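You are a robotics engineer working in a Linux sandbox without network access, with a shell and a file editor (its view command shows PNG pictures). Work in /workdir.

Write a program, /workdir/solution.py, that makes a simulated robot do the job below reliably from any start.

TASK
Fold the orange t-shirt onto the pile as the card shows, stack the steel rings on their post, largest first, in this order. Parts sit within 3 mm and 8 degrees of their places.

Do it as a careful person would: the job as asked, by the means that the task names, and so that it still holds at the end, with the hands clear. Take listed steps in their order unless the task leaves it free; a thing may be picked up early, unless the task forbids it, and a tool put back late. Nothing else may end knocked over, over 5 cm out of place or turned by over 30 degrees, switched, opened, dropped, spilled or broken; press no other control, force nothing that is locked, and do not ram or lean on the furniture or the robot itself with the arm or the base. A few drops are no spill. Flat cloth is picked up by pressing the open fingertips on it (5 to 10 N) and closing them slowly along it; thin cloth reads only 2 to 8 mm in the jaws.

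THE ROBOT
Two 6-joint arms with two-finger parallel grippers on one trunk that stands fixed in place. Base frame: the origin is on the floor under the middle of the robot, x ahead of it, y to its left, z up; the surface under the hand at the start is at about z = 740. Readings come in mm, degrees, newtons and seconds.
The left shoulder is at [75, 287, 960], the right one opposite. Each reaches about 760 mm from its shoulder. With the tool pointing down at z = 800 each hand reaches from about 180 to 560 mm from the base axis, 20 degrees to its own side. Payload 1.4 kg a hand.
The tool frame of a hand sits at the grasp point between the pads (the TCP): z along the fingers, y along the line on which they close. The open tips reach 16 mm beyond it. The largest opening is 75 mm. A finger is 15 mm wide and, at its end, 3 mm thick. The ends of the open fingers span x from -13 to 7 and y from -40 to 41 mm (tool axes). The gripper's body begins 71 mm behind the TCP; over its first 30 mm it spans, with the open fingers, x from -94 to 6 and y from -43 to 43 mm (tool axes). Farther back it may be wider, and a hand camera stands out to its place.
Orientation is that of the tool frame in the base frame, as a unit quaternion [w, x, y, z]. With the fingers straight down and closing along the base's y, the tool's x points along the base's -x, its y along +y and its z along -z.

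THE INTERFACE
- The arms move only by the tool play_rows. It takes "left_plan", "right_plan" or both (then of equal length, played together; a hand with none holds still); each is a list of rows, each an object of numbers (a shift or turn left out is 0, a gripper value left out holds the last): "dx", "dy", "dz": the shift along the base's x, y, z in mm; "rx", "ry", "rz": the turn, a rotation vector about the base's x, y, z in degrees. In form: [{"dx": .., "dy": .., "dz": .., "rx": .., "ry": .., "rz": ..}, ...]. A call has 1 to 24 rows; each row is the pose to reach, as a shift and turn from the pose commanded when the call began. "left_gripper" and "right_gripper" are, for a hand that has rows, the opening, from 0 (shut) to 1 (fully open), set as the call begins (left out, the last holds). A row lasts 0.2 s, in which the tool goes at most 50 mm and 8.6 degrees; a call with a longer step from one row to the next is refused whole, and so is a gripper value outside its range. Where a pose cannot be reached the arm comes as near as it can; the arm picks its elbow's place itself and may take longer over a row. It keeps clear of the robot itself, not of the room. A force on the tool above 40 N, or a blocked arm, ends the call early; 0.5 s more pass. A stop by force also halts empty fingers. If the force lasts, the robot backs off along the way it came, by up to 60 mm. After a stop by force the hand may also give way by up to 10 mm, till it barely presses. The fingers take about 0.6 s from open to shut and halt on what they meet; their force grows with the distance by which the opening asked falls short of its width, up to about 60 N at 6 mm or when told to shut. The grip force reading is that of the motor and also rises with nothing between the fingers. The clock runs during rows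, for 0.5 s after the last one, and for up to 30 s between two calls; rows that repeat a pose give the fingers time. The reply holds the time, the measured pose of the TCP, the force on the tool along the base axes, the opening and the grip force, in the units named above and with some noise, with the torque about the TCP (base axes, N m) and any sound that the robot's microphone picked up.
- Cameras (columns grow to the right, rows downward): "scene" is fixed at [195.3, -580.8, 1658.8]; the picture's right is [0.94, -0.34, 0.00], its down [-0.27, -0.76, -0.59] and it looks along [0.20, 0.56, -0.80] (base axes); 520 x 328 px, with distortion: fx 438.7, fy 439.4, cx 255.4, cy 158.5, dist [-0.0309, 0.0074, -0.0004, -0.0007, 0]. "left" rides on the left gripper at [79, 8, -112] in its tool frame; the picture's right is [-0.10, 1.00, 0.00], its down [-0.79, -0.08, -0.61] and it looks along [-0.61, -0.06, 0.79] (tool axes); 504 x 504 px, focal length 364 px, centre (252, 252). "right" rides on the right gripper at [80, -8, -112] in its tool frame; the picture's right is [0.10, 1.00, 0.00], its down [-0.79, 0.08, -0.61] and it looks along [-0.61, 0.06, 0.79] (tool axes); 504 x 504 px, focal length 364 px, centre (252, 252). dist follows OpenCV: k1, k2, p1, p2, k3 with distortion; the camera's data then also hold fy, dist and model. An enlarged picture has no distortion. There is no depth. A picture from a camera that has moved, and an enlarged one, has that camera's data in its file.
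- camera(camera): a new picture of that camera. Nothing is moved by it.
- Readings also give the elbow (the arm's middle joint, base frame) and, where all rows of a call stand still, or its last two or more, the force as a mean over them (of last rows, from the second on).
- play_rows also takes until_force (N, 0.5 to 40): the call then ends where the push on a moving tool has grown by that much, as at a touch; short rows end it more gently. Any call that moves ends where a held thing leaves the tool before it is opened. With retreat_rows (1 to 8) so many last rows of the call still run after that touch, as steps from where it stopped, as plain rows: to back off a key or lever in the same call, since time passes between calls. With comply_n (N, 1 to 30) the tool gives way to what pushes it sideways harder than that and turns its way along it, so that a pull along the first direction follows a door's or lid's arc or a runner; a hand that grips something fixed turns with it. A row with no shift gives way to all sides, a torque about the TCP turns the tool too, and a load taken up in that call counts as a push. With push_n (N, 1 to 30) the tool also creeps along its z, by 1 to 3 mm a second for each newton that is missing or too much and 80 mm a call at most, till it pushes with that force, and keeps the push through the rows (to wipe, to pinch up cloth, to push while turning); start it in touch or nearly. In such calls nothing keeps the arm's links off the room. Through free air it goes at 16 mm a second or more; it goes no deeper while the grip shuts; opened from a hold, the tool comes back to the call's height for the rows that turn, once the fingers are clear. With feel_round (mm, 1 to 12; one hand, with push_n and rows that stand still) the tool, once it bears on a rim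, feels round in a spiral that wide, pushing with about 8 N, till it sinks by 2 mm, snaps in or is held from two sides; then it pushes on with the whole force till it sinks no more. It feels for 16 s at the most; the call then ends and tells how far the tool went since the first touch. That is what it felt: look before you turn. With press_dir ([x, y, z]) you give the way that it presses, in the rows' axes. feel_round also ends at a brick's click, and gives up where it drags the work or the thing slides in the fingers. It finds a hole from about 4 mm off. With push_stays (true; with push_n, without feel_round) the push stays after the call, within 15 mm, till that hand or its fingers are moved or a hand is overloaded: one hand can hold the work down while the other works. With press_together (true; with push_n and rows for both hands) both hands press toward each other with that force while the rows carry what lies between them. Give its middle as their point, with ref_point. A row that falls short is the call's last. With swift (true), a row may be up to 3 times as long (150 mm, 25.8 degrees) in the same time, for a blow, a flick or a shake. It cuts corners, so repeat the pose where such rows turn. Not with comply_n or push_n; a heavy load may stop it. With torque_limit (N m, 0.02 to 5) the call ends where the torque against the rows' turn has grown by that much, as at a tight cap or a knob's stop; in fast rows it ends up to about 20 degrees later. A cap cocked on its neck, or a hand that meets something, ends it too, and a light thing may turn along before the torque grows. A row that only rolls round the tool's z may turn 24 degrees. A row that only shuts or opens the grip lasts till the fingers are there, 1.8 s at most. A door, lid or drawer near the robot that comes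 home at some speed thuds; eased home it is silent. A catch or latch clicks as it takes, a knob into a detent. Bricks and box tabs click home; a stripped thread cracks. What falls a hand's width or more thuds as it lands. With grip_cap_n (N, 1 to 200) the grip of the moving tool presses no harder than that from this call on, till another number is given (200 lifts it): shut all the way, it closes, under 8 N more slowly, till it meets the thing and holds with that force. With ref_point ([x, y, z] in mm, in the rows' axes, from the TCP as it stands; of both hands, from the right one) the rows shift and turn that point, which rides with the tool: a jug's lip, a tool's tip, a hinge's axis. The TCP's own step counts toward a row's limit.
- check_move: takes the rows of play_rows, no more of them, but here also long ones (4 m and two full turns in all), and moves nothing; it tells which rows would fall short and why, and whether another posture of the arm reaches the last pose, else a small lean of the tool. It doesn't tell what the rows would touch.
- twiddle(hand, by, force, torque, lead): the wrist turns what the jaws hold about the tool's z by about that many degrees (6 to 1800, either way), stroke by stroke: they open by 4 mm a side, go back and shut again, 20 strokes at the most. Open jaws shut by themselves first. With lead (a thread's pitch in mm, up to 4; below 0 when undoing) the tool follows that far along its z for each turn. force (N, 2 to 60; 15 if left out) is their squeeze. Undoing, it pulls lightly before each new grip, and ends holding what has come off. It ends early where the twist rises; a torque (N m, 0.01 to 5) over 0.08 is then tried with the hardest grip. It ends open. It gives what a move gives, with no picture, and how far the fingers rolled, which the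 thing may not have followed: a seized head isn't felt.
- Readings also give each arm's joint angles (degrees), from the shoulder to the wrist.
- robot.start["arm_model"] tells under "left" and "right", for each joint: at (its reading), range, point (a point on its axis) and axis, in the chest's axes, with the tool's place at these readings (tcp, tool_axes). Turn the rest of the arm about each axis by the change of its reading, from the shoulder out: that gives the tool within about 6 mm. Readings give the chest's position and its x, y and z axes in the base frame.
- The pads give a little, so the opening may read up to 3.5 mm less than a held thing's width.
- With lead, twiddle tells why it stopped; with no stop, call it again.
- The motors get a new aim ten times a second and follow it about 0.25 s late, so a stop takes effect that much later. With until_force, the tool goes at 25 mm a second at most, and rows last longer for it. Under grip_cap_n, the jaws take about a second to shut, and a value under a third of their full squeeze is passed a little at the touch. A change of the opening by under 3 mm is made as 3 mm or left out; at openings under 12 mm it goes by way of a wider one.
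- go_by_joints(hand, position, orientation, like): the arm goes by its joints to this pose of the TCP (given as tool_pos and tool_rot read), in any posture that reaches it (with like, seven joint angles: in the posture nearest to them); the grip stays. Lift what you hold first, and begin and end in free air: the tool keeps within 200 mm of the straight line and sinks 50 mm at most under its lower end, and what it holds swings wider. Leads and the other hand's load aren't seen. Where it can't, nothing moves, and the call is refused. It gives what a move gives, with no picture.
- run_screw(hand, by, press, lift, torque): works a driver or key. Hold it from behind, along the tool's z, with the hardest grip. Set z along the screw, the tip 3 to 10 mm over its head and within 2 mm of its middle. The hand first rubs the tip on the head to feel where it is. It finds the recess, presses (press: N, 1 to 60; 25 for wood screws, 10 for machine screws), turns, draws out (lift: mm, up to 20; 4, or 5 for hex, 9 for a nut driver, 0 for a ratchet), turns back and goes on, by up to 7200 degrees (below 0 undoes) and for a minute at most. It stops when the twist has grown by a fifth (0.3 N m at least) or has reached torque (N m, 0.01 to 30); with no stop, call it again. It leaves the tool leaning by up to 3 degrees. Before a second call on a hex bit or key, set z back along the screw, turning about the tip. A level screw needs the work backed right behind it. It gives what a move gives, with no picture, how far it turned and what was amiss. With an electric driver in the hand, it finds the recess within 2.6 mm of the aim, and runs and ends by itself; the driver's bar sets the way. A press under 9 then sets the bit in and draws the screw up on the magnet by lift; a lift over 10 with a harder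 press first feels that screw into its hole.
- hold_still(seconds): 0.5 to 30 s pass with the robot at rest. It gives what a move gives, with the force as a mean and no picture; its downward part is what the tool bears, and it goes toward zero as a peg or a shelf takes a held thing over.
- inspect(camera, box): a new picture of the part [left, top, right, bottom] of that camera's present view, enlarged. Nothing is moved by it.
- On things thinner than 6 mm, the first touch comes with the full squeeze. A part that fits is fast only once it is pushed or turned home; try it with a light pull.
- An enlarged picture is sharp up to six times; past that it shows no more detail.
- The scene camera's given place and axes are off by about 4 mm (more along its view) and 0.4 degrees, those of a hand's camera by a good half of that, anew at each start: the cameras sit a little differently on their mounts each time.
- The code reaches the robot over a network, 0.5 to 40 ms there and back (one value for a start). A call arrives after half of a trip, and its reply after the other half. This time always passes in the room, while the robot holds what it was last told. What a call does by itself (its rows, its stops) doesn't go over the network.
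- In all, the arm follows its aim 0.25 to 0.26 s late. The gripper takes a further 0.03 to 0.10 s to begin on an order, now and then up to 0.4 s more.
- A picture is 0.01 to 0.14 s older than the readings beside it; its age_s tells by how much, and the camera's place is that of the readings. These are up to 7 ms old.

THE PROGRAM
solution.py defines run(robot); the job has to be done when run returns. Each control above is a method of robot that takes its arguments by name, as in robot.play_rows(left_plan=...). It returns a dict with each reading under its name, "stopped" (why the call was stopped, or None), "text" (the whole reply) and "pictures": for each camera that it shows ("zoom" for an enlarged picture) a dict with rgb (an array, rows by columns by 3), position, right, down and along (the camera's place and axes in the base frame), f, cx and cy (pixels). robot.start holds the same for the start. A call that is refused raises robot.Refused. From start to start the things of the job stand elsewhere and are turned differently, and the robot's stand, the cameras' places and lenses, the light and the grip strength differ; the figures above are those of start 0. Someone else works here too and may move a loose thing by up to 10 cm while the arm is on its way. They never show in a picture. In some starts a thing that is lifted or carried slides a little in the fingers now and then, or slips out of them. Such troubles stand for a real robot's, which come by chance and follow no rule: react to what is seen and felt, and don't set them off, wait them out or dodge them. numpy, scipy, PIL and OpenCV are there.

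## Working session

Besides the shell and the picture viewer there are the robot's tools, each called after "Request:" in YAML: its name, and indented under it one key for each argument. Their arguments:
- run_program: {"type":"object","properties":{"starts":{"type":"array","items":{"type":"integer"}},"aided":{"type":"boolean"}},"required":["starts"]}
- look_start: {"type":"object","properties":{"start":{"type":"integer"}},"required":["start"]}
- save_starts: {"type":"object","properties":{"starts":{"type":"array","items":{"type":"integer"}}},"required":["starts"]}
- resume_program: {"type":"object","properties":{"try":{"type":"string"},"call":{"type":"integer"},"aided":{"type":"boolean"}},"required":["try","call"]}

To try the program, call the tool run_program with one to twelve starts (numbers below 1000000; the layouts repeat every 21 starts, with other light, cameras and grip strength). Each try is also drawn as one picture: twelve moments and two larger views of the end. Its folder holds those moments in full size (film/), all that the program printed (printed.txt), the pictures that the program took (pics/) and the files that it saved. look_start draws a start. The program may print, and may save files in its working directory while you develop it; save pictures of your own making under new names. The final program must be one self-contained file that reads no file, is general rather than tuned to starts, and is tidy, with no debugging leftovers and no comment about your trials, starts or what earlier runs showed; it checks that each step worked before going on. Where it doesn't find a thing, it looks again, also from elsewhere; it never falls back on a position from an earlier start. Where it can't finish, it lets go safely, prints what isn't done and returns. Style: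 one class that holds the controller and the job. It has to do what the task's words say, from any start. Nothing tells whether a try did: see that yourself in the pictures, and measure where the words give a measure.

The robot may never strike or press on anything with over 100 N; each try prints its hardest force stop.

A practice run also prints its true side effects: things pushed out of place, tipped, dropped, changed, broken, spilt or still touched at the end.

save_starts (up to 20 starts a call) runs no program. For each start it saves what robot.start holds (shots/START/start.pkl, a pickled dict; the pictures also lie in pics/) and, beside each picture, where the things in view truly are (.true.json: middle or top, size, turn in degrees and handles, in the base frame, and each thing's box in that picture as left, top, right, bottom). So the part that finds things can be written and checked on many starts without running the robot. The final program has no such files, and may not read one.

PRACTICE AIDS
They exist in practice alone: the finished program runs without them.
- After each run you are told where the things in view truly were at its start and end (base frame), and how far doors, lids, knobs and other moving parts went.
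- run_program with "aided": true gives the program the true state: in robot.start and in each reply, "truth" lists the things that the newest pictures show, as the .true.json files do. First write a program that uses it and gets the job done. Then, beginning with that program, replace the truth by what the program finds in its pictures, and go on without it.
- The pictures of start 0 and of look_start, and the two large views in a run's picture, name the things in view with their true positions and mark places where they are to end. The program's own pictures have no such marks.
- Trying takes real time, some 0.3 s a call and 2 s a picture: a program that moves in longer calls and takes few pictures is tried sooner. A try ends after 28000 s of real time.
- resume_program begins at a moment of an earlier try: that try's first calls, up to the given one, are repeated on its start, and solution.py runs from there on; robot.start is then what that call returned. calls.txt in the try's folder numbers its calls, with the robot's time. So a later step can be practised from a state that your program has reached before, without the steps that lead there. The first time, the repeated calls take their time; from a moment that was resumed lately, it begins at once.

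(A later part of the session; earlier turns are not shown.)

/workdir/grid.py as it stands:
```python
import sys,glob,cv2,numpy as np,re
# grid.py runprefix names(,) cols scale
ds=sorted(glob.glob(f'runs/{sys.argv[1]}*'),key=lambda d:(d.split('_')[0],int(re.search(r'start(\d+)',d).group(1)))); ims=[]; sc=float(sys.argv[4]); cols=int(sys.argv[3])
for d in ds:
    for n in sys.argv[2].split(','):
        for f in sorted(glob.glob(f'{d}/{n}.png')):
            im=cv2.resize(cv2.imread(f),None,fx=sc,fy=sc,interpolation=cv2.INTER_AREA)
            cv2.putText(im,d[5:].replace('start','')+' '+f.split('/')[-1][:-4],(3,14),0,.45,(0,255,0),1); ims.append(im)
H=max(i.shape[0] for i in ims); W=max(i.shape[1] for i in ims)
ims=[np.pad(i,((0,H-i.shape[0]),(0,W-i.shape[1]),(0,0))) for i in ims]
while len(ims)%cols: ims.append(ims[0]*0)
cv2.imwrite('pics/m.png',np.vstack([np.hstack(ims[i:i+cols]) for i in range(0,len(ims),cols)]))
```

Request:
run_program:
  starts: [3027,3064,3070,3092,3116,3129,3157,3182,3205,3229,3252,3256]
  aided: true

```text
start 3027: the program ran to its end; ended at 554 s after 361 calls; force stops 0; side effects: none; picture: runs/037_start3027/film.png
truly, at the start (base frame, mm): orange t-shirt middle [422.0, 295.0, 742.0], its own corners (two of the hem, then the upper outer ends) [[202.0, 114.0, 742.0], [180.0, 446.0, 742.0], [520.0, 555.0, 743.0], [553.0, 51.0, 743.0]], the middle of its top edge [624.0, 309.0, 742.0], 100% lying open; large ballast ring middle [537.0, -164.0, 746.0], turned -82.0 degrees; medium ballast ring middle [558.0, -44.0, 746.0], turned 98.0 degrees; small ballast ring middle [642.0, -273.0, 746.0], turned 107.0 degrees; tiny ballast ring middle [483.0, -242.0, 746.0], turned 168.0 degrees; brown carton left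 bottom flap middle [250.0, -560.0, 748.0], turned to 0.0 degrees (shut 90.0, open 0.0); brown carton left wall middle [335.0, -560.0, 748.0], turned to 2.0 degrees (shut 90.0, open 0.0); probe box middle [230.0, -360.0, 755.0], turned -87.0 degrees; brown carton front bottom flap middle [246.0, -595.0, 742.0], turned to 0.0 degrees (shut 90.0, open 0.0); gauge block box middle [320.0, -360.0, 754.0], turned -94.0 degrees; brown carton middle [335.0, -595.0, 742.0], turned -90.0 degrees; brown carton left top flap middle [420.0, -560.0, 748.0], turned to 0.0 degrees (shut 90.0, open 0.0); load cell box middle [410.0, -360.0, 760.0], turned -85.0 degrees; brown carton front top flap middle [424.0, -595.0, 742.0], turned to 0.0 degrees (shut 90.0, open 0.0); folded orange t-shirt middle [300.0, -141.0, 771.0], turned -90.0 degrees; brown carton back bottom flap middle [246.0, -745.0, 751.0], turned to 0.0 degrees (shut 90.0, open 0.0)
truly, at the end (base frame, mm): orange t-shirt middle [305.0, -149.0, 794.0], its own corners (two of the hem, then the upper outer ends) [[404.0, -97.0, 794.0], [385.0, -204.0, 787.0], [321.0, -109.0, 789.0], [332.0, -205.0, 802.0]], the middle of its top edge [414.0, -156.0, 780.0], 28% lying open; large ballast ring middle [480.0, -82.0, 754.0], turned -48.0 degrees; medium ballast ring middle [480.0, -82.0, 766.0], turned -81.0 degrees; small ballast ring middle [480.0, -82.0, 778.0], turned -44.0 degrees; tiny ballast ring middle [480.0, -82.0, 790.0], turned 132.0 degrees; probe box middle [230.0, -360.0, 755.0], turned -87.0 degrees; gauge block box middle [320.0, -360.0, 754.0], turned -94.0 degrees; load cell box middle [410.0, -360.0, 760.0], turned -85.0 degrees; folded orange t-shirt middle [300.0, -141.0, 771.0], turned -90.0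 degrees; folded orange t-shirt middle [310.0, -138.0, 750.0], turned -93.0 degrees; brown carton left bottom flap middle [250.0, -560.0, 748.0], turned to 0.0 degrees (shut 90.0, open 0.0); brown carton left wall middle [335.0, -560.0, 748.0], turned to 2.0 degrees (shut 90.0, open 0.0); address label middle [560.0, -380.0, 815.0], turned -90.0 degrees; brown carton front bottom flap middle [246.0, -595.0, 742.0], turned to 0.0 degrees (shut 90.0, open 0.0); brown carton left top flap middle [420.0, -560.0, 748.0], turned to 0.0 degrees (shut 90.0, open 0.0); brown carton middle [335.0, -595.0, 742.0], turned -90.0 degrees
truly, parts that move: brown carton left bottom flap turns from 90 (shut) to 0 (open) degrees: 0 at the start, 0 to 0 on the way, 0 at the end; brown carton left wall turns from 90 (shut) to 0 (open) degrees: 2 at the start, 2 to 2 on the way, 2 at the end; brown carton front bottom flap turns from 90 (shut) to 0 (open) degrees: 0 at the start, 0 to 0 on the way, 0 at the end; brown carton left top flap turns from 90 (shut) to 0 (open) degrees: 0 at the start, 0 to 0 on the way, 0 at the end; brown carton front top flap turns from 90 (shut) to 0 (open) degrees: 0 at the start, 0 to 0 on the way, 0 at the end; brown carton back bottom flap turns from 90 (shut) to 0 (open) degrees: 0 at the start, 0 to 0 on the way, 0 at the end; brown carton back wall turns from 90 (shut) to 0 (open) degrees: 178 at the start, 178 to 178 on the way, 178 at the end; brown carton back top flap turns from 90 (shut) to 0 (open) degrees: 0 at the start, 0 to 0 on the way, 0 at the end

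start 3064: the program ran to its end; ended at 798 s after 462 calls; force stops 0; side effects: none; picture: runs/037_start3064/film.png
truly, at the start (base frame, mm): orange t-shirt middle [415.0, 208.0, 742.0], its own corners (two of the hem, then the upper outer ends) [[191.0, 32.0, 742.0], [177.0, 365.0, 742.0], [519.0, 465.0, 743.0], [540.0, -39.0, 743.0]], the middle of its top edge [618.0, 217.0, 742.0], 100% lying open; large ballast ring middle [540.0, -295.0, 746.0], turned -19.0 degrees; medium ballast ring middle [658.0, -5.0, 746.0], turned -61.0 degrees; small ballast ring middle [620.0, -196.0, 746.0], turned 16.0 degrees; tiny ballast ring middle [490.0, -411.0, 746.0], turned -135.0 degrees; folded orange t-shirt middle [305.0, -254.0, 771.0], turned -84.0 degrees; folded orange t-shirt middle [317.0, -246.0, 750.0], turned -86.0 degrees; gauge block box middle [320.0, -460.0, 754.0], turned -94.0 degrees; probe box middle [230.0, -460.0, 755.0], turned -87.0 degrees; load cell box middle [410.0, -460.0, 760.0], turned -85.0 degrees; address label middle [560.0, -480.0, 815.0], turned -90.0 degrees
truly, at the end (base frame, mm): orange t-shirt middle [302.0, -263.0, 795.0], its own corners (two of the hem, then the upper outer ends) [[390.0, -205.0, 796.0], [402.0, -278.0, 787.0], [305.0, -200.0, 791.0], [334.0, -313.0, 796.0]], the middle of its top edge [402.0, -239.0, 791.0], 24% lying open; large ballast ring middle [480.0, -182.0, 754.0], turned -86.0 degrees; medium ballast ring middle [481.0, -182.0, 766.0], turned -114.0 degrees; small ballast ring middle [480.0, -182.0, 778.0], turned -40.0 degrees; tiny ballast ring middle [480.0, -182.0, 790.0], turned -119.0 degrees; folded orange t-shirt middle [305.0, -254.0, 771.0], turned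 -84.0 degrees; folded orange t-shirt middle [317.0, -246.0, 750.0], turned -86.0 degrees; probe box middle [230.0, -460.0, 755.0], turned -87.0 degrees; gauge block box middle [320.0, -460.0, 754.0], turned -94.0 degrees; load cell box middle [410.0, -460.0, 760.0], turned -85.0 degrees; address label middle [561.0, -480.0, 815.0], turned -90.0 degrees; brown carton left bottom flap middle [250.0, -660.0, 748.0], turned to 0.0 degrees (shut 90.0, open 0.0); label feeder middle [587.0, -480.0, 777.0], turned -90.0 degrees; brown carton left wall middle [335.0, -660.0, 748.0], turned to 2.0 degrees (shut 90.0, open 0.0); brown carton left top flap middle [420.0, -660.0, 748.0], turned to 0.0 degrees (shut 90.0, open 0.0)
truly, parts that move: brown carton left wall turns from 90 (shut) to 0 (open) degrees: 2 at the start, 2 to 2 on the way, 2 at the end; brown carton left top flap turns from 90 (shut) to 0 (open) degrees: 0 at the start, 0 to 0 on the way, 0 at the end; brown carton left bottom flap turns from 90 (shut) to 0 (open) degrees: 0 at the start, 0 to 0 on the way, 0 at the end; brown carton front top flap turns from 90 (shut) to 0 (open) degrees: 0 at the start, 0 to 0 on the way, 0 at the end; brown carton front bottom flap turns from 90 (shut) to 0 (open) degrees: 0 at the start, 0 to 0 on the way, 0 at the end

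start 3070: the program ran to its end; ended at 529 s after 342 calls; force stops 0; side effects: none; picture: runs/037_start3070/film.png
truly, at the start (base frame, mm): orange t-shirt middle [446.0, 180.0, 742.0], its own corners (two of the hem, then the upper outer ends) [[228.0, -4.0, 742.0], [203.0, 328.0, 742.0], [542.0, 440.0, 743.0], [580.0, -63.0, 743.0]], the middle of its top edge [648.0, 195.0, 742.0], 100% lying open; large ballast ring middle [530.0, -280.0, 746.0], turned -90.0 degrees; medium ballast ring middle [640.0, -116.0, 746.0], turned 70.0 degrees; small ballast ring middle [604.0, -237.0, 746.0], turned 67.0 degrees; tiny ballast ring middle [541.0, -378.0, 746.0], turned 68.0 degrees; folded orange t-shirt middle [341.0, -236.0, 771.0], turned -87.0 degrees; folded orange t-shirt middle [352.0, -230.0, 750.0], turned -90.0 degrees; probe box middle [280.0, -460.0, 755.0], turned -87.0 degrees; gauge block box middle [370.0, -460.0, 754.0], turned -94.0 degrees; load cell box middle [460.0, -460.0, 760.0], turned -85.0 degrees; address label middle [610.0, -480.0, 815.0], turned -90.0 degrees
truly, at the end (base frame, mm): orange t-shirt middle [338.0, -230.0, 796.0], its own corners (two of the hem, then the upper outer ends) [[420.0, -186.0, 789.0], [417.0, -277.0, 786.0], [378.0, -166.0, 789.0], [367.0, -288.0, 798.0]], the middle of its top edge [448.0, -222.0, 784.0], 25% lying open; large ballast ring middle [530.0, -182.0, 754.0], turned 20.0 degrees; medium ballast ring middle [530.0, -182.0, 766.0], turned 107.0 degrees; small ballast ring middle [531.0, -181.0, 778.0], turned -3.0 degrees; tiny ballast ring middle [530.0, -181.0, 790.0], turned 109.0 degrees; folded orange t-shirt middle [341.0, -236.0, 771.0], turned -87.0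 degrees; probe box middle [280.0, -460.0, 755.0], turned -87.0 degrees; folded orange t-shirt middle [352.0, -230.0, 750.0], turned -90.0 degrees; gauge block box middle [370.0, -460.0, 754.0], turned -94.0 degrees; load cell box middle [460.0, -460.0, 760.0], turned -85.0 degrees; brown carton left bottom flap middle [300.0, -660.0, 748.0], turned to 0.0 degrees (shut 90.0, open 0.0); address label middle [610.0, -480.0, 815.0], turned -90.0 degrees; brown carton left wall middle [385.0, -660.0, 748.0], turned to 2.0 degrees (shut 90.0, open 0.0); brown carton front bottom flap middle [296.0, -695.0, 742.0], turned to 0.0 degrees (shut 90.0, open 0.0); label feeder middle [636.0, -480.0, 777.0], turned -90.0 degrees; brown carton left top flap middle [470.0, -660.0, 748.0], turned to 0.0 degrees (shut 90.0, open 0.0)
truly, parts that move: brown carton back bottom flap turns from 90 (shut) to 0 (open) degrees: 0 at the start, 0 to 0 on the way, 0 at the end; brown carton left bottom flap turns from 90 (shut) to 0 (open) degrees: 0 at the start, 0 to 0 on the way, 0 at the end; brown carton front bottom flap turns from 90 (shut) to 0 (open) degrees: 0 at the start, 0 to 0 on the way, 0 at the end; brown carton left wall turns from 90 (shut) to 0 (open) degrees: 2 at the start, 2 to 2 on the way, 2 at the end; brown carton left top flap turns from 90 (shut) to 0 (open) degrees: 0 at the start, 0 to 0 on the way, 0 at the end; brown carton front top flap turns from 90 (shut) to 0 (open) degrees: 0 at the start, 0 to 0 on the way, 0 at the end

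start 3092: the program ran to its end; ended at 728 s after 387 calls; force stops 1, the hardest at 40 N; side effects: none; picture: runs/037_start3092/film.png
truly, at the start (base frame, mm): orange t-shirt middle [458.0, 316.0, 742.0], its own corners (two of the hem, then the upper outer ends) [[232.0, 142.0, 742.0], [221.0, 475.0, 742.0], [564.0, 572.0, 743.0], [581.0, 68.0, 743.0]], the middle of its top edge [661.0, 323.0, 742.0], 100% lying open; large ballast ring middle [480.0, -180.0, 746.0], turned -90.0 degrees; medium ballast ring middle [602.0, -74.0, 746.0], turned 22.0 degrees; small ballast ring middle [553.0, -212.0, 746.0], turned 129.0 degrees; tiny ballast ring middle [671.0, -268.0, 746.0], turned 53.0 degrees; brown carton left bottom flap middle [250.0, -560.0, 748.0], turned to 0.0 degrees (shut 90.0, open 0.0); probe box middle [230.0, -360.0, 755.0], turned -87.0 degrees; brown carton left wall middle [335.0, -560.0, 748.0], turned to 2.0 degrees (shut 90.0, open 0.0); brown carton front bottom flap middle [246.0, -595.0, 742.0], turned to 0.0 degrees (shut 90.0, open 0.0); gauge block box middle [320.0, -360.0, 754.0], turned -94.0 degrees; brown carton middle [335.0, -595.0, 742.0], turned -90.0 degrees; load cell box middle [410.0, -360.0, 760.0], turned -85.0 degrees; brown carton left top flap middle [420.0, -560.0, 748.0], turned to 0.0 degrees (shut 90.0, open 0.0); folded orange t-shirt middle [285.0, -98.0, 771.0], turned -88.0 degrees; brown carton front top flap middle [424.0, -595.0, 742.0], turned to 0.0 degrees (shut 90.0, open 0.0); folded orange t-shirt middle [295.0, -94.0, 750.0], turned -91.0 degrees
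truly, at the end (base frame, mm): orange t-shirt middle [280.0, -107.0, 795.0], its own corners (two of the hem, then the upper outer ends) [[378.0, -47.0, 788.0], [376.0, -160.0, 792.0], [292.0, -55.0, 801.0], [298.0, -162.0, 809.0]], the middle of its top edge [381.0, -101.0, 797.0], 24% lying open; large ballast ring middle [480.0, -82.0, 754.0], turned -118.0 degrees; medium ballast ring middle [479.0, -82.0, 766.0], turned -169.0 degrees; small ballast ring middle [479.0, -82.0, 778.0], turned -32.0 degrees; tiny ballast ring middle [725.0, -341.0, 746.0], turned 58.0 degrees; probe box middle [230.0, -360.0, 755.0], turned -87.0 degrees; gauge block box middle [320.0, -360.0, 754.0], turned -94.0 degrees; load cell box middle [410.0, -360.0, 760.0], turned -85.0 degrees; folded orange t-shirt middle [285.0, -98.0, 771.0], turned -88.0 degrees; brown carton left bottom flap middle [250.0, -560.0, 748.0], turned to 0.0 degrees (shut 90.0, open 0.0); folded orange t-shirt middle [295.0, -94.0, 750.0], turned -91.0 degrees; brown carton left wall middle [335.0, -560.0, 748.0], turned to 2.0 degrees (shut 90.0, open 0.0); address label middle [560.0, -380.0, 815.0], turned -90.0 degrees; brown carton front bottom flap middle [246.0, -595.0, 742.0], turned to 0.0 degrees (shut 90.0, open 0.0); brown carton left top flap middle [420.0, -560.0, 748.0], turned to 0.0 degrees (shut 90.0, open 0.0); brown carton middle [335.0, -595.0, 742.0], turned -90.0 degrees
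truly, parts that move: brown carton left bottom flap turns from 90 (shut) to 0 (open) degrees: 0 at the start, 0 to 0 on the way, 0 at the end; brown carton left wall turns from 90 (shut) to 0 (open) degrees: 2 at the start, 2 to 2 on the way, 2 at the end; brown carton front bottom flap turns from 90 (shut) to 0 (open) degrees: 0 at the start, 0 to 0 on the way, 0 at the end; brown carton left top flap turns from 90 (shut) to 0 (open) degrees: 0 at the start, 0 to 0 on the way, 0 at the end; brown carton front top flap turns from 90 (shut) to 0 (open) degrees: 0 at the start, 0 to 0 on the way, 0 at the end; brown carton back bottom flap turns from 90 (shut) to 0 (open) degrees: 0 at the start, 0 to 0 on the way, 0 at the end; brown carton back wall turns from 90 (shut) to 0 (open) degrees: 178 at the start, 178 to 178 on the way, 178 at the end; brown carton back top flap turns from 90 (shut) to 0 (open) degrees: 0 at the start, 0 to 0 on the way, 0 at the end

start 3116: the program ran to its end; ended at 595 s after 374 calls; force stops 0; side effects: none; picture: runs/037_start3116/film.png
truly, at the start (base frame, mm): orange t-shirt middle [410.0, 299.0, 742.0], its own corners (two of the hem, then the upper outer ends) [[194.0, 113.0, 742.0], [165.0, 444.0, 742.0], [502.0, 560.0, 743.0], [546.0, 57.0, 743.0]], the middle of its top edge [612.0, 316.0, 742.0], 100% lying open; large ballast ring middle [578.0, -137.0, 746.0], turned 79.0 degrees; medium ballast ring middle [623.0, 83.0, 746.0], turned -89.0 degrees; small ballast ring middle [494.0, -263.0, 746.0], turned -98.0 degrees; tiny ballast ring middle [567.0, -254.0, 746.0], turned -172.0 degrees; brown carton left bottom flap middle [250.0, -560.0, 748.0], turned to 0.0 degrees (shut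 90.0, open 0.0); probe box middle [230.0, -360.0, 755.0], turned -87.0 degrees; gauge block box middle [320.0, -360.0, 754.0], turned -94.0 degrees; brown carton left wall middle [335.0, -560.0, 748.0], turned to 2.0 degrees (shut 90.0, open 0.0); brown carton front bottom flap middle [246.0, -595.0, 742.0], turned to 0.0 degrees (shut 90.0, open 0.0); brown carton middle [335.0, -595.0, 742.0], turned -90.0 degrees; load cell box middle [410.0, -360.0, 760.0], turned -85.0 degrees; brown carton left top flap middle [420.0, -560.0, 748.0], turned to 0.0 degrees (shut 90.0, open 0.0); brown carton front top flap middle [424.0, -595.0, 742.0], turned to 0.0 degrees (shut 90.0, open 0.0); address label middle [560.0, -380.0, 815.0], turned -90.0 degrees; brown carton back bottom flap middle [246.0, -745.0, 751.0], turned to 0.0 degrees (shut 90.0, open 0.0)
truly, at the end (base frame, mm): orange t-shirt middle [324.0, -149.0, 796.0], its own corners (two of the hem, then the upper outer ends) [[402.0, -109.0, 788.0], [384.0, -214.0, 787.0], [364.0, -87.0, 791.0], [356.0, -197.0, 799.0]], the middle of its top edge [419.0, -146.0, 754.0], 22% lying open; large ballast ring middle [481.0, -82.0, 754.0], turned -91.0 degrees; medium ballast ring middle [480.0, -82.0, 766.0], turned 41.0 degrees; small ballast ring middle [480.0, -81.0, 778.0], turned 178.0 degrees; tiny ballast ring middle [480.0, -81.0, 790.0], turned 28.0 degrees; probe box middle [230.0, -360.0, 755.0], turned -87.0 degrees; gauge block box middle [320.0, -360.0, 754.0], turned -94.0 degrees; load cell box middle [410.0, -360.0, 760.0], turned -85.0 degrees; folded orange t-shirt middle [297.0, -151.0, 771.0], turned -91.0 degrees; folded orange t-shirt middle [307.0, -148.0, 750.0], turned -93.0 degrees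; brown carton left bottom flap middle [250.0, -560.0, 748.0], turned to 0.0 degrees (shut 90.0, open 0.0); brown carton left wall middle [335.0, -560.0, 748.0], turned to 2.0 degrees (shut 90.0, open 0.0); address label middle [560.0, -380.0, 815.0], turned -90.0 degrees; brown carton front bottom flap middle [246.0, -595.0, 742.0], turned to 0.0 degrees (shut 90.0, open 0.0); brown carton left top flap middle [420.0, -560.0, 748.0], turned to 0.0 degrees (shut 90.0, open 0.0); brown carton middle [335.0, -595.0, 742.0], turned -90.0 degrees
truly, parts that move: brown carton left bottom flap turns from 90 (shut) to 0 (open) degrees: 0 at the start, 0 to 0 on the way, 0 at the end; brown carton left wall turns from 90 (shut) to 0 (open) degrees: 2 at the start, 2 to 2 on the way, 2 at the end; brown carton front bottom flap turns from 90 (shut) to 0 (open) degrees: 0 at the start, 0 to 0 on the way, 0 at the end; brown carton left top flap turns from 90 (shut) to 0 (open) degrees: 0 at the start, 0 to 0 on the way, 0 at the end; brown carton front top flap turns from 90 (shut) to 0 (open) degrees: 0 at the start, 0 to 0 on the way, 0 at the end; brown carton back bottom flap turns from 90 (shut) to 0 (open) degrees: 0 at the start, 0 to 0 on the way, 0 at the end

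start 3129: the program ran to its end; ended at 535 s after 348 calls; force stops 0; side effects: none; picture: runs/037_start3129/film.png
truly, at the start (base frame, mm): orange t-shirt middle [415.0, 296.0, 742.0], its own corners (two of the hem, then the upper outer ends) [[185.0, 127.0, 742.0], [182.0, 460.0, 742.0], [527.0, 550.0, 743.0], [533.0, 45.0, 743.0]], the middle of its top edge [618.0, 298.0, 742.0], 100% lying open; large ballast ring middle [538.0, -168.0, 746.0], turned -92.0 degrees; medium ballast ring middle [569.0, -41.0, 746.0], turned -77.0 degrees; small ballast ring middle [487.0, -257.0, 746.0], turned 135.0 degrees; tiny ballast ring middle [605.0, -239.0, 746.0], turned 64.0 degrees; brown carton left bottom flap middle [250.0, -560.0, 748.0], turned to 0.0 degrees (shut 90.0, open 0.0); probe box middle [230.0, -360.0, 755.0], turned -87.0 degrees; brown carton left wall middle [335.0, -560.0, 748.0], turned to 2.0 degrees (shut 90.0, open 0.0); gauge block box middle [320.0, -360.0, 754.0], turned -94.0 degrees; brown carton front bottom flap middle [246.0, -595.0, 742.0], turned to 0.0 degrees (shut 90.0, open 0.0); brown carton middle [335.0, -595.0, 742.0], turned -90.0 degrees; load cell box middle [410.0, -360.0, 760.0], turned -85.0 degrees; brown carton left top flap middle [420.0, -560.0, 748.0], turned to 0.0 degrees (shut 90.0, open 0.0); brown carton front top flap middle [424.0, -595.0, 742.0], turned to 0.0 degrees (shut 90.0, open 0.0); brown carton back bottom flap middle [246.0, -745.0, 751.0], turned to 0.0 degrees (shut 90.0, open 0.0); folded orange t-shirt middle [288.0, -175.0, 771.0], turned -87.0 degrees
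truly, at the end (base frame, mm): orange t-shirt middle [287.0, -172.0, 795.0], its own corners (two of the hem, then the upper outer ends) [[384.0, -126.0, 787.0], [368.0, -250.0, 790.0], [298.0, -120.0, 803.0], [312.0, -236.0, 801.0]], the middle of its top edge [389.0, -172.0, 785.0], 25% lying open; large ballast ring middle [480.0, -82.0, 754.0], turned -81.0 degrees; medium ballast ring middle [480.0, -82.0, 766.0], turned 86.0 degrees; small ballast ring middle [479.0, -82.0, 778.0], turned 77.0 degrees; tiny ballast ring middle [480.0, -82.0, 790.0], turned -40.0 degrees; probe box middle [230.0, -360.0, 755.0], turned -87.0 degrees; gauge block box middle [320.0, -360.0, 754.0], turned -94.0 degrees; folded orange t-shirt middle [287.0, -175.0, 771.0], turned -87.0 degrees; load cell box middle [410.0, -360.0, 760.0], turned -85.0 degrees; folded orange t-shirt middle [299.0, -170.0, 750.0], turned -90.0 degrees; brown carton left bottom flap middle [250.0, -560.0, 748.0], turned to 0.0 degrees (shut 90.0, open 0.0); brown carton left wall middle [335.0, -560.0, 748.0], turned to 2.0 degrees (shut 90.0, open 0.0); address label middle [560.0, -380.0, 815.0], turned -90.0 degrees; brown carton front bottom flap middle [246.0, -595.0, 742.0], turned to 0.0 degrees (shut 90.0, open 0.0); brown carton left top flap middle [420.0, -560.0, 748.0], turned to 0.0 degrees (shut 90.0, open 0.0); brown carton middle [335.0, -595.0, 742.0], turned -90.0 degrees
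truly, parts that move: brown carton left bottom flap turns from 90 (shut) to 0 (open) degrees: 0 at the start, 0 to 0 on the way, 0 at the end; brown carton left wall turns from 90 (shut) to 0 (open) degrees: 2 at the start, 2 to 2 on the way, 2 at the end; brown carton front bottom flap turns from 90 (shut) to 0 (open) degrees: 0 at the start, 0 to 0 on the way, 0 at the end; brown carton left top flap turns from 90 (shut) to 0 (open) degrees: 0 at the start, 0 to 0 on the way, 0 at the end; brown carton front top flap turns from 90 (shut) to 0 (open) degrees: 0 at the start, 0 to 0 on the way, 0 at the end; brown carton back bottom flap turns from 90 (shut) to 0 (open) degrees: 0 at the start, 0 to 0 on the way, 0 at the end; brown carton back wall turns from 90 (shut) to 0 (open) degrees: 178 at the start, 178 to 178 on the way, 178 at the end; brown carton back top flap turns from 90 (shut) to 0 (open) degrees: 0 at the start, 0 to 0 on the way, 0 at the end

start 3157: the program ran to its end; ended at 595 s after 384 calls; force stops 0; side effects: none; picture: runs/037_start3157/film.png
truly, at the start (base frame, mm): orange t-shirt middle [421.0, 270.0, 742.0], its own corners (two of the hem, then the upper outer ends) [[202.0, 88.0, 742.0], [178.0, 420.0, 742.0], [518.0, 530.0, 743.0], [553.0, 27.0, 743.0]], the middle of its top edge [623.0, 285.0, 742.0], 100% lying open; large ballast ring middle [614.0, -129.0, 746.0], turned -100.0 degrees; medium ballast ring middle [569.0, -46.0, 746.0], turned 90.0 degrees; small ballast ring middle [477.0, 10.0, 746.0], turned 97.0 degrees; tiny ballast ring middle [400.0, -273.0, 746.0], turned -11.0 degrees; folded orange t-shirt middle [287.0, -106.0, 771.0], turned -88.0 degrees; folded orange t-shirt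 middle [298.0, -101.0, 750.0], turned -90.0 degrees; gauge block box middle [320.0, -360.0, 754.0], turned -94.0 degrees; probe box middle [230.0, -360.0, 755.0], turned -87.0 degrees; load cell box middle [410.0, -360.0, 760.0], turned -85.0 degrees; address label middle [560.0, -380.0, 815.0], turned -90.0 degrees; label feeder middle [586.0, -380.0, 777.0], turned -90.0 degrees
truly, at the end (base frame, mm): orange t-shirt middle [285.0, -101.0, 796.0], its own corners (two of the hem, then the upper outer ends) [[379.0, -35.0, 789.0], [381.0, -137.0, 791.0], [279.0, -54.0, 791.0], [311.0, -163.0, 802.0]], the middle of its top edge [388.0, -91.0, 793.0], 24% lying open; large ballast ring middle [480.0, -82.0, 754.0], turned 27.0 degrees; medium ballast ring middle [480.0, -82.0, 766.0], turned -169.0 degrees; small ballast ring middle [480.0, -82.0, 778.0], turned -161.0 degrees; tiny ballast ring middle [480.0, -82.0, 790.0], turned 150.0 degrees; probe box middle [230.0, -360.0, 755.0], turned -87.0 degrees; gauge block box middle [320.0, -360.0, 754.0], turned -94.0 degrees; load cell box middle [410.0, -360.0, 760.0], turned -85.0 degrees; folded orange t-shirt middle [287.0, -106.0, 771.0], turned -88.0 degrees; folded orange t-shirt middle [298.0, -101.0, 750.0], turned -90.0 degrees; brown carton left bottom flap middle [250.0, -560.0, 748.0], turned to 0.0 degrees (shut 90.0, open 0.0); brown carton left wall middle [335.0, -560.0, 748.0], turned to 2.0 degrees (shut 90.0, open 0.0); address label middle [560.0, -380.0, 815.0], turned -90.0 degrees; brown carton front bottom flap middle [246.0, -595.0, 742.0], turned to 0.0 degrees (shut 90.0, open 0.0); brown carton left top flap middle [420.0, -560.0, 748.0], turned to 0.0 degrees (shut 90.0, open 0.0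); brown carton middle [335.0, -595.0, 742.0], turned -90.0 degrees
truly, parts that move: brown carton left bottom flap turns from 90 (shut) to 0 (open) degrees: 0 at the start, 0 to 0 on the way, 0 at the end; brown carton left wall turns from 90 (shut) to 0 (open) degrees: 2 at the start, 2 to 2 on the way, 2 at the end; brown carton left top flap turns from 90 (shut) to 0 (open) degrees: 0 at the start, 0 to 0 on the way, 0 at the end; brown carton front bottom flap turns from 90 (shut) to 0 (open) degrees: 0 at the start, 0 to 0 on the way, 0 at the end; brown carton back bottom flap turns from 90 (shut) to 0 (open) degrees: 0 at the start, 0 to 0 on the way, 0 at the end; brown carton front top flap turns from 90 (shut) to 0 (open) degrees: 0 at the start, 0 to 0 on the way, 0 at the end; brown carton back wall turns from 90 (shut) to 0 (open) degrees: 178 at the start, 178 to 178 on the way, 178 at the end; brown carton back top flap turns from 90 (shut) to 0 (open) degrees: 0 at the start, 0 to 0 on the way, 0 at the end

start 3182: the program ran to its end; ended at 526 s after 351 calls; force stops 0; side effects: none; picture: runs/037_start3182/film.png
truly, at the start (base frame, mm): orange t-shirt middle [424.0, 228.0, 742.0], its own corners (two of the hem, then the upper outer ends) [[204.0, 46.0, 742.0], [182.0, 378.0, 742.0], [522.0, 487.0, 743.0], [555.0, -17.0, 743.0]], the middle of its top edge [626.0, 241.0, 742.0], 100% lying open; large ballast ring middle [491.0, -247.0, 746.0], turned -111.0 degrees; medium ballast ring middle [591.0, -194.0, 746.0], turned -174.0 degrees; small ballast ring middle [594.0, -305.0, 746.0], turned -123.0 degrees; tiny ballast ring middle [521.0, -316.0, 746.0], turned -101.0 degrees; probe box middle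 [230.0, -460.0, 755.0], turned -87.0 degrees; gauge block box middle [320.0, -460.0, 754.0], turned -94.0 degrees; brown carton left bottom flap middle [250.0, -660.0, 748.0], turned to 0.0 degrees (shut 90.0, open 0.0); load cell box middle [410.0, -460.0, 760.0], turned -85.0 degrees; brown carton left wall middle [335.0, -660.0, 748.0], turned to 2.0 degrees (shut 90.0, open 0.0); brown carton front bottom flap middle [246.0, -695.0, 742.0], turned to 0.0 degrees (shut 90.0, open 0.0); brown carton middle [335.0, -695.0, 742.0], turned -90.0 degrees; folded orange t-shirt middle [293.0, -240.0, 771.0], turned -88.0 degrees; brown carton left top flap middle [420.0, -660.0, 748.0], turned to 0.0 degrees (shut 90.0, open 0.0); folded orange t-shirt middle [303.0, -235.0, 750.0], turned -90.0 degrees; brown carton front top flap middle [424.0, -695.0, 742.0], turned to 0.0 degrees (shut 90.0, open 0.0)
truly, at the end (base frame, mm): orange t-shirt middle [287.0, -243.0, 797.0], its own corners (two of the hem, then the upper outer ends) [[380.0, -183.0, 787.0], [364.0, -289.0, 787.0], [327.0, -214.0, 800.0], [318.0, -287.0, 803.0]], the middle of its top edge [384.0, -230.0, 788.0], 23% lying open; large ballast ring middle [481.0, -182.0, 754.0], turned -40.0 degrees; medium ballast ring middle [480.0, -182.0, 766.0], turned 131.0 degrees; small ballast ring middle [480.0, -182.0, 778.0], turned -148.0 degrees; tiny ballast ring middle [480.0, -182.0, 790.0], turned -85.0 degrees; folded orange t-shirt middle [293.0, -240.0, 771.0], turned -88.0 degrees; folded orange t-shirt middle [303.0, -235.0, 750.0], turned -90.0 degrees; probe box middle [230.0, -460.0, 755.0], turned -87.0 degrees; gauge block box middle [320.0, -460.0, 754.0], turned -94.0 degrees; load cell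 box middle [410.0, -460.0, 760.0], turned -85.0 degrees; address label middle [560.0, -480.0, 815.0], turned -90.0 degrees; brown carton left bottom flap middle [250.0, -660.0, 748.0], turned to 0.0 degrees (shut 90.0, open 0.0); brown carton left wall middle [335.0, -660.0, 748.0], turned to 2.0 degrees (shut 90.0, open 0.0); label feeder middle [586.0, -480.0, 777.0], turned -90.0 degrees; brown carton left top flap middle [420.0, -660.0, 748.0], turned to 0.0 degrees (shut 90.0, open 0.0)
truly, parts that move: brown carton left bottom flap turns from 90 (shut) to 0 (open) degrees: 0 at the start, 0 to 0 on the way, 0 at the end; brown carton left wall turns from 90 (shut) to 0 (open) degrees: 2 at the start, 2 to 2 on the way, 2 at the end; brown carton front bottom flap turns from 90 (shut) to 0 (open) degrees: 0 at the start, 0 to 0 on the way, 0 at the end; brown carton left top flap turns from 90 (shut) to 0 (open) degrees: 0 at the start, 0 to 0 on the way, 0 at the end; brown carton front top flap turns from 90 (shut) to 0 (open) degrees: 0 at the start, 0 to 0 on the way, 0 at the end; brown carton back bottom flap turns from 90 (shut) to 0 (open) degrees: 0 at the start, 0 to 0 on the way, 0 at the end; brown carton back wall turns from 90 (shut) to 0 (open) degrees: 178 at the start, 178 to 178 on the way, 178 at the end

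start 3205: the program ran to its end; ended at 471 s after 316 calls; force stops 0; side effects: none; picture: runs/037_start3205/film.png
truly, at the start (base frame, mm): orange t-shirt middle [422.0, 263.0, 742.0], its own corners (two of the hem, then the upper outer ends) [[208.0, 74.0, 742.0], [175.0, 406.0, 742.0], [512.0, 525.0, 743.0], [561.0, 23.0, 743.0]], the middle of its top edge [624.0, 282.0, 742.0], 100% lying open; large ballast ring middle [539.0, -214.0, 746.0], turned 6.0 degrees; medium ballast ring middle [605.0, -102.0, 746.0], turned -100.0 degrees; small ballast ring middle [545.0, -324.0, 746.0], turned 140.0 degrees; tiny ballast ring middle [471.0, -325.0, 746.0], turned -75.0 degrees; folded orange t-shirt middle [295.0, -171.0, 771.0], turned -89.0 degrees; folded orange t-shirt middle [305.0, -167.0, 750.0], turned -92.0 degrees; gauge block box middle [320.0, -410.0, 754.0], turned -94.0 degrees; load cell box middle [410.0, -410.0, 760.0], turned -85.0 degrees; address label middle [560.0, -430.0, 815.0], turned -90.0 degrees; label feeder middle [586.0, -430.0, 777.0], turned -90.0 degrees; folding card middle [738.0, -195.0, 834.0], turned -88.0 degrees
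truly, at the end (base frame, mm): orange t-shirt middle [294.0, -180.0, 797.0], its own corners (two of the hem, then the upper outer ends) [[385.0, -129.0, 788.0], [371.0, -237.0, 787.0], [304.0, -117.0, 791.0], [338.0, -198.0, 793.0]], the middle of its top edge [375.0, -176.0, 794.0], 23% lying open; large ballast ring middle [480.0, -132.0, 754.0], turned 118.0 degrees; medium ballast ring middle [480.0, -133.0, 766.0], turned 116.0 degrees; small ballast ring middle [481.0, -132.0, 778.0], turned 105.0 degrees; tiny ballast ring middle [481.0, -132.0, 790.0], turned -65.0 degrees; probe box middle [230.0, -410.0, 755.0], turned -87.0 degrees; gauge block box middle [320.0, -410.0, 754.0], turned -94.0 degrees; folded orange t-shirt middle [295.0, -171.0, 771.0], turned -89.0 degrees; load cell box middle [410.0, -410.0, 760.0], turned -85.0 degrees; folded orange t-shirt middle [305.0, -167.0, 750.0], turned -92.0 degrees; address label middle [560.0, -430.0, 815.0], turned -90.0 degrees; brown carton left bottom flap middle [250.0, -610.0, 748.0], turned to 0.0 degrees (shut 90.0, open 0.0); brown carton left wall middle [335.0, -610.0, 748.0], turned to 2.0 degrees (shut 90.0, open 0.0); brown carton left top flap middle [420.0, -610.0, 748.0], turned to 0.0 degrees (shut 90.0, open 0.0); label feeder middle [586.0, -430.0, 777.0], turned -90.0 degrees; brown carton front bottom flap middle [246.0, -645.0, 742.0], turned to 0.0 degrees (shut 90.0, open 0.0)
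truly, parts that move: brown carton left wall turns from 90 (shut) to 0 (open) degrees: 2 at the start, 2 to 2 on the way, 2 at the end; brown carton left top flap turns from 90 (shut) to 0 (open) degrees: 0 at the start, 0 to 0 on the way, 0 at the end; brown carton left bottom flap turns from 90 (shut) to 0 (open) degrees: 0 at the start, 0 to 0 on the way, 0 at the end; brown carton front top flap turns from 90 (shut) to 0 (open) degrees: 0 at the start, 0 to 0 on the way, 0 at the end; brown carton front bottom flap turns from 90 (shut) to 0 (open) degrees: 0 at the start, 0 to 0 on the way, 0 at the end

start 3229: the program ran to its end; ended at 512 s after 342 calls; force stops 0; side effects: none; picture: runs/037_start3229/film.png
truly, at the start (base frame, mm): orange t-shirt middle [435.0, 258.0, 742.0], its own corners (two of the hem, then the upper outer ends) [[214.0, 78.0, 742.0], [194.0, 410.0, 742.0], [534.0, 517.0, 743.0], [566.0, 14.0, 743.0]], the middle of its top edge [637.0, 271.0, 742.0], 100% lying open; large ballast ring middle [538.0, -285.0, 746.0], turned -8.0 degrees; medium ballast ring middle [595.0, -79.0, 746.0], turned -169.0 degrees; small ballast ring middle [619.0, -290.0, 746.0], turned -112.0 degrees; tiny ballast ring middle [569.0, -182.0, 746.0], turned 118.0 degrees; probe box middle [230.0, -410.0, 755.0], turned -87.0 degrees; gauge block box middle [320.0, -410.0, 754.0], turned -94.0 degrees; brown carton left bottom flap middle [250.0, -610.0, 748.0], turned to 0.0 degrees (shut 90.0, open 0.0); brown carton left wall middle [335.0, -610.0, 748.0], turned to 2.0 degrees (shut 90.0, open 0.0); brown carton front bottom flap middle [246.0, -645.0, 742.0], turned to 0.0 degrees (shut 90.0, open 0.0); load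 cell box middle [410.0, -410.0, 760.0], turned -85.0 degrees; brown carton middle [335.0, -645.0, 742.0], turned -90.0 degrees; brown carton left top flap middle [420.0, -610.0, 748.0], turned to 0.0 degrees (shut 90.0, open 0.0); brown carton front top flap middle [424.0, -645.0, 742.0], turned to 0.0 degrees (shut 90.0, open 0.0); folded orange t-shirt middle [297.0, -204.0, 771.0], turned -89.0 degrees; address label middle [560.0, -430.0, 815.0], turned -90.0 degrees
truly, at the end (base frame, mm): orange t-shirt middle [293.0, -198.0, 796.0], its own corners (two of the hem, then the upper outer ends) [[387.0, -154.0, 793.0], [376.0, -259.0, 787.0], [323.0, -135.0, 791.0], [295.0, -186.0, 802.0]], the middle of its top edge [400.0, -191.0, 784.0], 25% lying open; large ballast ring middle [480.0, -132.0, 754.0], turned 10.0 degrees; medium ballast ring middle [480.0, -132.0, 766.0], turned 49.0 degrees; small ballast ring middle [480.0, -132.0, 778.0], turned -133.0 degrees; tiny ballast ring middle [480.0, -132.0, 790.0], turned -135.0 degrees; probe box middle [230.0, -410.0, 755.0], turned -87.0 degrees; gauge block box middle [320.0, -410.0, 754.0], turned -94.0 degrees; folded orange t-shirt middle [297.0, -204.0, 771.0], turned -89.0 degrees; folded orange t-shirt middle [307.0, -200.0, 750.0], turned -92.0 degrees; load cell box middle [410.0, -410.0, 760.0], turned -85.0 degrees; address label middle [560.0, -430.0, 815.0], turned -90.0 degrees; brown carton left bottom flap middle [250.0, -610.0, 748.0], turned to 0.0 degrees (shut 90.0, open 0.0); brown carton left wall middle [335.0, -610.0, 748.0], turned to 2.0 degrees (shut 90.0, open 0.0); label feeder middle [586.0, -430.0, 777.0], turned -90.0 degrees; brown carton left top flap middle [420.0,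 -610.0, 748.0], turned to 0.0 degrees (shut 90.0, open 0.0); brown carton front bottom flap middle [246.0, -645.0, 742.0], turned to 0.0 degrees (shut 90.0, open 0.0)
truly, parts that move: brown carton left bottom flap turns from 90 (shut) to 0 (open) degrees: 0 at the start, 0 to 0 on the way, 0 at the end; brown carton left wall turns from 90 (shut) to 0 (open) degrees: 2 at the start, 2 to 2 on the way, 2 at the end; brown carton front bottom flap turns from 90 (shut) to 0 (open) degrees: 0 at the start, 0 to 0 on the way, 0 at the end; brown carton left top flap turns from 90 (shut) to 0 (open) degrees: 0 at the start, 0 to 0 on the way, 0 at the end; brown carton front top flap turns from 90 (shut) to 0 (open) degrees: 0 at the start, 0 to 0 on the way, 0 at the end; brown carton back bottom flap turns from 90 (shut) to 0 (open) degrees: 0 at the start, 0 to 0 on the way, 0 at the end; brown carton back wall turns from 90 (shut) to 0 (open) degrees: 178 at the start, 178 to 178 on the way, 178 at the end

start 3252: the program ran to its end; ended at 727 s after 456 calls; force stops 0; side effects: none; picture: runs/037_start3252/film.png
truly, at the start (base frame, mm): orange t-shirt middle [429.0, 319.0, 742.0], its own corners (two of the hem, then the upper outer ends) [[205.0, 143.0, 742.0], [190.0, 476.0, 742.0], [533.0, 577.0, 743.0], [555.0, 72.0, 743.0]], the middle of its top edge [632.0, 328.0, 742.0], 100% lying open; large ballast ring middle [500.0, -172.0, 746.0], turned -149.0 degrees; medium ballast ring middle [581.0, -50.0, 746.0], turned 150.0 degrees; small ballast ring middle [587.0, -274.0, 746.0], turned 142.0 degrees; tiny ballast ring middle [490.0, 4.0, 746.0], turned -142.0 degrees; folded orange t-shirt middle [295.0, -117.0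, 771.0], turned -96.0 degrees; folded orange t-shirt middle [305.0, -120.0, 750.0], turned -99.0 degrees; gauge block box middle [320.0, -360.0, 754.0], turned -94.0 degrees; probe box middle [230.0, -360.0, 755.0], turned -87.0 degrees; load cell box middle [410.0, -360.0, 760.0], turned -85.0 degrees; address label middle [560.0, -380.0, 815.0], turned -90.0 degrees; label feeder middle [586.0, -380.0, 777.0], turned -90.0 degrees
truly, at the end (base frame, mm): orange t-shirt middle [296.0, -120.0, 796.0], its own corners (two of the hem, then the upper outer ends) [[390.0, -74.0, 789.0], [369.0, -196.0, 787.0], [334.0, -60.0, 797.0], [305.0, -187.0, 802.0]], the middle of its top edge [402.0, -124.0, 783.0], 24% lying open; large ballast ring middle [480.0, -82.0, 754.0], turned -135.0 degrees; medium ballast ring middle [480.0, -82.0, 766.0], turned -73.0 degrees; small ballast ring middle [480.0, -82.0, 778.0], turned 45.0 degrees; tiny ballast ring middle [480.0, -82.0, 790.0], turned -75.0 degrees; probe box middle [230.0, -360.0, 755.0], turned -87.0 degrees; gauge block box middle [320.0, -360.0, 754.0], turned -94.0 degrees; load cell box middle [410.0, -360.0, 760.0], turned -85.0 degrees; folded orange t-shirt middle [295.0, -117.0, 771.0], turned -96.0 degrees; folded orange t-shirt middle [305.0, -120.0, 750.0], turned -99.0 degrees; brown carton left bottom flap middle [250.0, -560.0, 748.0], turned to 0.0 degrees (shut 90.0, open 0.0); brown carton left wall middle [335.0, -560.0, 748.0], turned to 2.0 degrees (shut 90.0, open 0.0); address label middle [560.0, -380.0, 815.0], turned -90.0 degrees; brown carton front bottom flap middle [246.0, -595.0, 742.0], turned to 0.0 degrees (shut 90.0, open 0.0); brown carton left top flap middle [420.0, -560.0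, 748.0], turned to 0.0 degrees (shut 90.0, open 0.0); brown carton middle [335.0, -595.0, 742.0], turned -90.0 degrees
truly, parts that move: brown carton left wall turns from 90 (shut) to 0 (open) degrees: 2 at the start, 2 to 2 on the way, 2 at the end; brown carton left top flap turns from 90 (shut) to 0 (open) degrees: 0 at the start, 0 to 0 on the way, 0 at the end; brown carton left bottom flap turns from 90 (shut) to 0 (open) degrees: 0 at the start, 0 to 0 on the way, 0 at the end; brown carton front bottom flap turns from 90 (shut) to 0 (open) degrees: 0 at the start, 0 to 0 on the way, 0 at the end; brown carton front top flap turns from 90 (shut) to 0 (open) degrees: 0 at the start, 0 to 0 on the way, 0 at the end

start 3256: the program ran to its end; ended at 940 s after 548 calls; force stops 1, the hardest at 40 N; side effects: none; picture: runs/037_start3256/film.png
truly, at the start (base frame, mm): orange t-shirt middle [411.0, 298.0, 742.0], its own corners (two of the hem, then the upper outer ends) [[196.0, 110.0, 742.0], [165.0, 442.0, 742.0], [502.0, 560.0, 743.0], [549.0, 57.0, 743.0]], the middle of its top edge [613.0, 317.0, 742.0], 100% lying open; large ballast ring middle [480.0, -180.0, 746.0], turned -90.0 degrees; medium ballast ring middle [606.0, -108.0, 746.0], turned -51.0 degrees; small ballast ring middle [597.0, -242.0, 746.0], turned 15.0 degrees; tiny ballast ring middle [479.0, 4.0, 746.0], turned 140.0 degrees; probe box middle [230.0, -360.0, 755.0], turned -87.0 degrees; brown carton left bottom flap middle [250.0, -560.0, 748.0], turned to 0.0 degrees (shut 90.0, open 0.0); gauge block box middle [320.0, -360.0, 754.0], turned -94.0 degrees; brown carton left wall middle [335.0, -560.0, 748.0], turned to 2.0 degrees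 (shut 90.0, open 0.0); brown carton front bottom flap middle [246.0, -595.0, 742.0], turned to 0.0 degrees (shut 90.0, open 0.0); brown carton middle [335.0, -595.0, 742.0], turned -90.0 degrees; load cell box middle [410.0, -360.0, 760.0], turned -85.0 degrees; brown carton left top flap middle [420.0, -560.0, 748.0], turned to 0.0 degrees (shut 90.0, open 0.0); folded orange t-shirt middle [292.0, -92.0, 771.0], turned -91.0 degrees; folded orange t-shirt middle [302.0, -90.0, 750.0], turned -94.0 degrees; brown carton front top flap middle [424.0, -595.0, 742.0], turned to 0.0 degrees (shut 90.0, open 0.0)
truly, at the end (base frame, mm): orange t-shirt middle [289.0, -89.0, 796.0], its own corners (two of the hem, then the upper outer ends) [[359.0, -50.0, 790.0], [365.0, -150.0, 787.0], [323.0, -26.0, 790.0], [315.0, -154.0, 802.0]], the middle of its top edge [381.0, -79.0, 783.0], 23% lying open; large ballast ring middle [480.0, -81.0, 754.0], turned -143.0 degrees; medium ballast ring middle [480.0, -82.0, 766.0], turned 93.0 degrees; small ballast ring middle [480.0, -81.0, 778.0], turned 123.0 degrees; tiny ballast ring middle [480.0, -81.0, 790.0], turned -85.0 degrees; probe box middle [230.0, -360.0, 755.0], turned -87.0 degrees; gauge block box middle [320.0, -360.0, 754.0], turned -94.0 degrees; load cell box middle [410.0, -360.0, 760.0], turned -85.0 degrees; folded orange t-shirt middle [292.0, -92.0, 771.0], turned -91.0 degrees; brown carton left bottom flap middle [250.0, -560.0, 748.0], turned to 0.0 degrees (shut 90.0, open 0.0); folded orange t-shirt middle [302.0, -90.0, 750.0], turned -94.0 degrees; brown carton left wall middle [335.0, -560.0, 748.0], turned to 2.0 degrees (shut 90.0, open 0.0); address label middle [560.0, -380.0, 815.0],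 turned -90.0 degrees; brown carton front bottom flap middle [246.0, -595.0, 742.0], turned to 0.0 degrees (shut 90.0, open 0.0); brown carton left top flap middle [420.0, -560.0, 748.0], turned to 0.0 degrees (shut 90.0, open 0.0); brown carton middle [335.0, -595.0, 742.0], turned -90.0 degrees
truly, parts that move: brown carton left bottom flap turns from 90 (shut) to 0 (open) degrees: 0 at the start, 0 to 0 on the way, 0 at the end; brown carton left wall turns from 90 (shut) to 0 (open) degrees: 2 at the start, 2 to 2 on the way, 2 at the end; brown carton front bottom flap turns from 90 (shut) to 0 (open) degrees: 0 at the start, 0 to 0 on the way, 0 at the end; brown carton left top flap turns from 90 (shut) to 0 (open) degrees: 0 at the start, 0 to 0 on the way, 0 at the end; brown carton front top flap turns from 90 (shut) to 0 (open) degrees: 0 at the start, 0 to 0 on the way, 0 at the end; brown carton back bottom flap turns from 90 (shut) to 0 (open) degrees: 0 at the start, 0 to 0 on the way, 0 at the end
```

```bash
cd /workdir; python3 st.py 037 short | paste - - | cut -c1-290; python3 grid.py 037 res0 4 1.0; grep -c "behind left" runs/037_start*/log.txt | tr '\n' ' '; grep -H "Not done\|Traceback\|STOP\|^END" runs/037_start*/log.txt | cut -c10-150
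```

```text
3027 cuffs R  61 L  29 top34 | hem R -33 L -36 | len 233 w 182 | pinched hem 97 80 neck 67 | hang z 250 272 n 243 cuffs 218 214 | fold -93 -77 far 106 114 v -97 -93 78 81 hem 104 85 neck 114,-15 top 32	     {'short': 76}
3064 cuffs R  65 L  60 top24 | hem R -52 L -42 | len 235 w 177 | pinched hem 99 96 neck 81 | hang z 262 276 n 223 cuffs 201 222 | fold -92 -76 far 86 108 v -106 -71 64 88 hem 89 93 neck 98,4 top 35	     {'short': 88}
3070 cuffs R  71 L  56 top26 | hem R -55 L -58 | len 240 w 173 | pinched hem 110 101 neck 69 | hang z 248 256 n 215 cuffs 214 208 | fold -96 -92 far 101 106 v -78 -74 86 88 hem 81 73 neck 108,8 top 33	     {'short': 98}
3092 cuffs R  65 L  42 top34 | hem R -30 L -42 | len 229 w 179 | pinched hem 82 81 neck 66 | hang z 281 274 n 236 cuffs 225 211 | fold -91 -89 far 90 97 v -95 -90 77 79 hem 94 88 neck 95,-6 top 38	     {'short': 76}
3116 cuffs R  59 L  54 top33 | hem R -60 L -68 | len 242 w 168 | pinched hem 114 97 neck 82 | hang z 263 258 n 203 cuffs 227 225 | fold -68 -52 far 121 122 v -77 -69 69 76 hem 104 88 neck 121,7 top 41	     {'short': 88}
3129 cuffs R  73 L  52 top33 | hem R -65 L -64 | len 246 w 175 | pinched hem 115 98 neck 71 | hang z 263 269 n 233 cuffs 224 223 | fold -91 -80 far 62 120 v -103 -76 73 100 hem 99 76 neck 102,-2 top 34	     {'short': 98}
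3157 cuffs R  71 L  37 top34 | hem R -41 L -44 | len 228 w 171 | pinched hem 94 83 neck 78 | hang z 265 268 n 235 cuffs 212 211 | fold -96 -80 far 92 99 v -90 -65 83 96 hem 94 92 neck 101,11 top 35	     {'short': 76}
3182 cuffs R  45 L  24 top39 | hem R -61 L -56 | len 235 w 178 | pinched hem 100 90 neck 71 | hang z 262 260 n 230 cuffs 236 221 | fold -91 -84 far 92 93 v -93 -79 80 84 hem 88 69 neck 91,6 top 36	     {'short': 88}
3205 cuffs R  37 L  51 top28 | hem R -46 L -60 | len 239 w 176 | pinched hem 107 101 neck 66 | hang z 260 261 n 250 cuffs 209 231 | fold -83 -63 far 84 110 v -103 -79 65 84 hem 90 74 neck 79,-6 top 38	     {'short': 98}
3229 cuffs R -10 L  56 top39 | hem R -36 L -40 | len 238 w 188 | pinched hem 116 94 neck 70 | hang z 234 265 n 214 cuffs 212 190 | fold -95 -84 far 90 90 v -94 -77 88 102 hem 90 78 neck 103,11 top 37	     {'short': 76}
3252 cuffs R  69 L  60 top34 | hem R -49 L -49 | len 241 w 177 | pinched hem 107 106 neck 81 | hang z 262 267 n 219 cuffs 215 215 | fold -79 -70 far 90 91 v -97 -88 77 92 hem 89 81 neck 107,4 top 37	     {'short': 88}
3256 cuffs R  78 L  60 top25 | hem R -91 L -67 | len 250 w 168 | pinched hem 115 94 neck 69 | hang z 254 260 n 226 cuffs 231 220 | fold -98 -90 far 105 110 v -69 -52 78 85 hem 66 74 neck 88,14 top 39	     {'short': 98}
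runs/037_start3027/log.txt:1 runs/037_start3064/log.txt:1 runs/037_start3070/log.txt:1 runs/037_start3092/log.txt:1 runs/037_start3116/log.txt:1 runs/037_start3129/log.txt:1 runs/037_start3157/log.txt:1 runs/037_start3182/log.txt:1 runs/037_start3205/log.txt:1 runs/037_start3229/log.txt:1 runs/037_start3252/log.txt:1 runs/037_start3256/log.txt:1 start3027/log.txt:END 553.6 2404.7894320487976
start3064/log.txt:STOP 224 stopped in row 1 (right hand): the held thing left the tool; the commanded pose is now the measured one
start3064/log.txt:END 797.7 2990.178778886795
start3070/log.txt:STOP 281 stopped in row 4 (right hand): the held thing left the tool; the commanded pose is now the measured one
start3070/log.txt:END 528.6 2343.2386825084686
start3092/log.txt:STOP 288 stopped in row 1 (right hand): the force on the tool passed its limit at 40 N (the readings are from after the sto
start3092/log.txt:Not done: stacking the rings (the 31 mm ring is not on the post).
start3092/log.txt:END 727.7 2721.3731977939606
start3116/log.txt:  corner [ 7. 54.]  corner [-13. -42.]STOP 118 stopped in row 1 (right hand): the held thing left the tool; the commanded p
start3116/log.txt:STOP 258 stopped in row 5 (right hand): the held thing left the tool; the commanded pose is now the measured one
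start3116/log.txt:END 595.0 2622.295918703079
start3129/log.txt:STOP 294 stopped in row 6 (right hand): the held thing left the tool; the commanded pose is now the measured one
start3129/log.txt:END 534.6 2428.776173353195
start3157/log.txt:END 594.8 2387.179679632187
start3182/log.txt:END 526.0 2542.2840526103973
start3205/log.txt:END 471.5 2339.1941652297974
start3229/log.txt:END 511.7 2351.2619132995605
start3252/log.txt:STOP 309 stopped in row 6 (right hand): the held thing left the tool; the commanded pose is now the measured one
start3252/log.txt:END 726.9 2857.8494894504547
start3256/log.txt:STOP 453 stopped in row 3 (right hand): the force on the tool passed its limit at 40 N (the readings are from after the sto
start3256/log.txt:END 939.6 3362.027509689331
```

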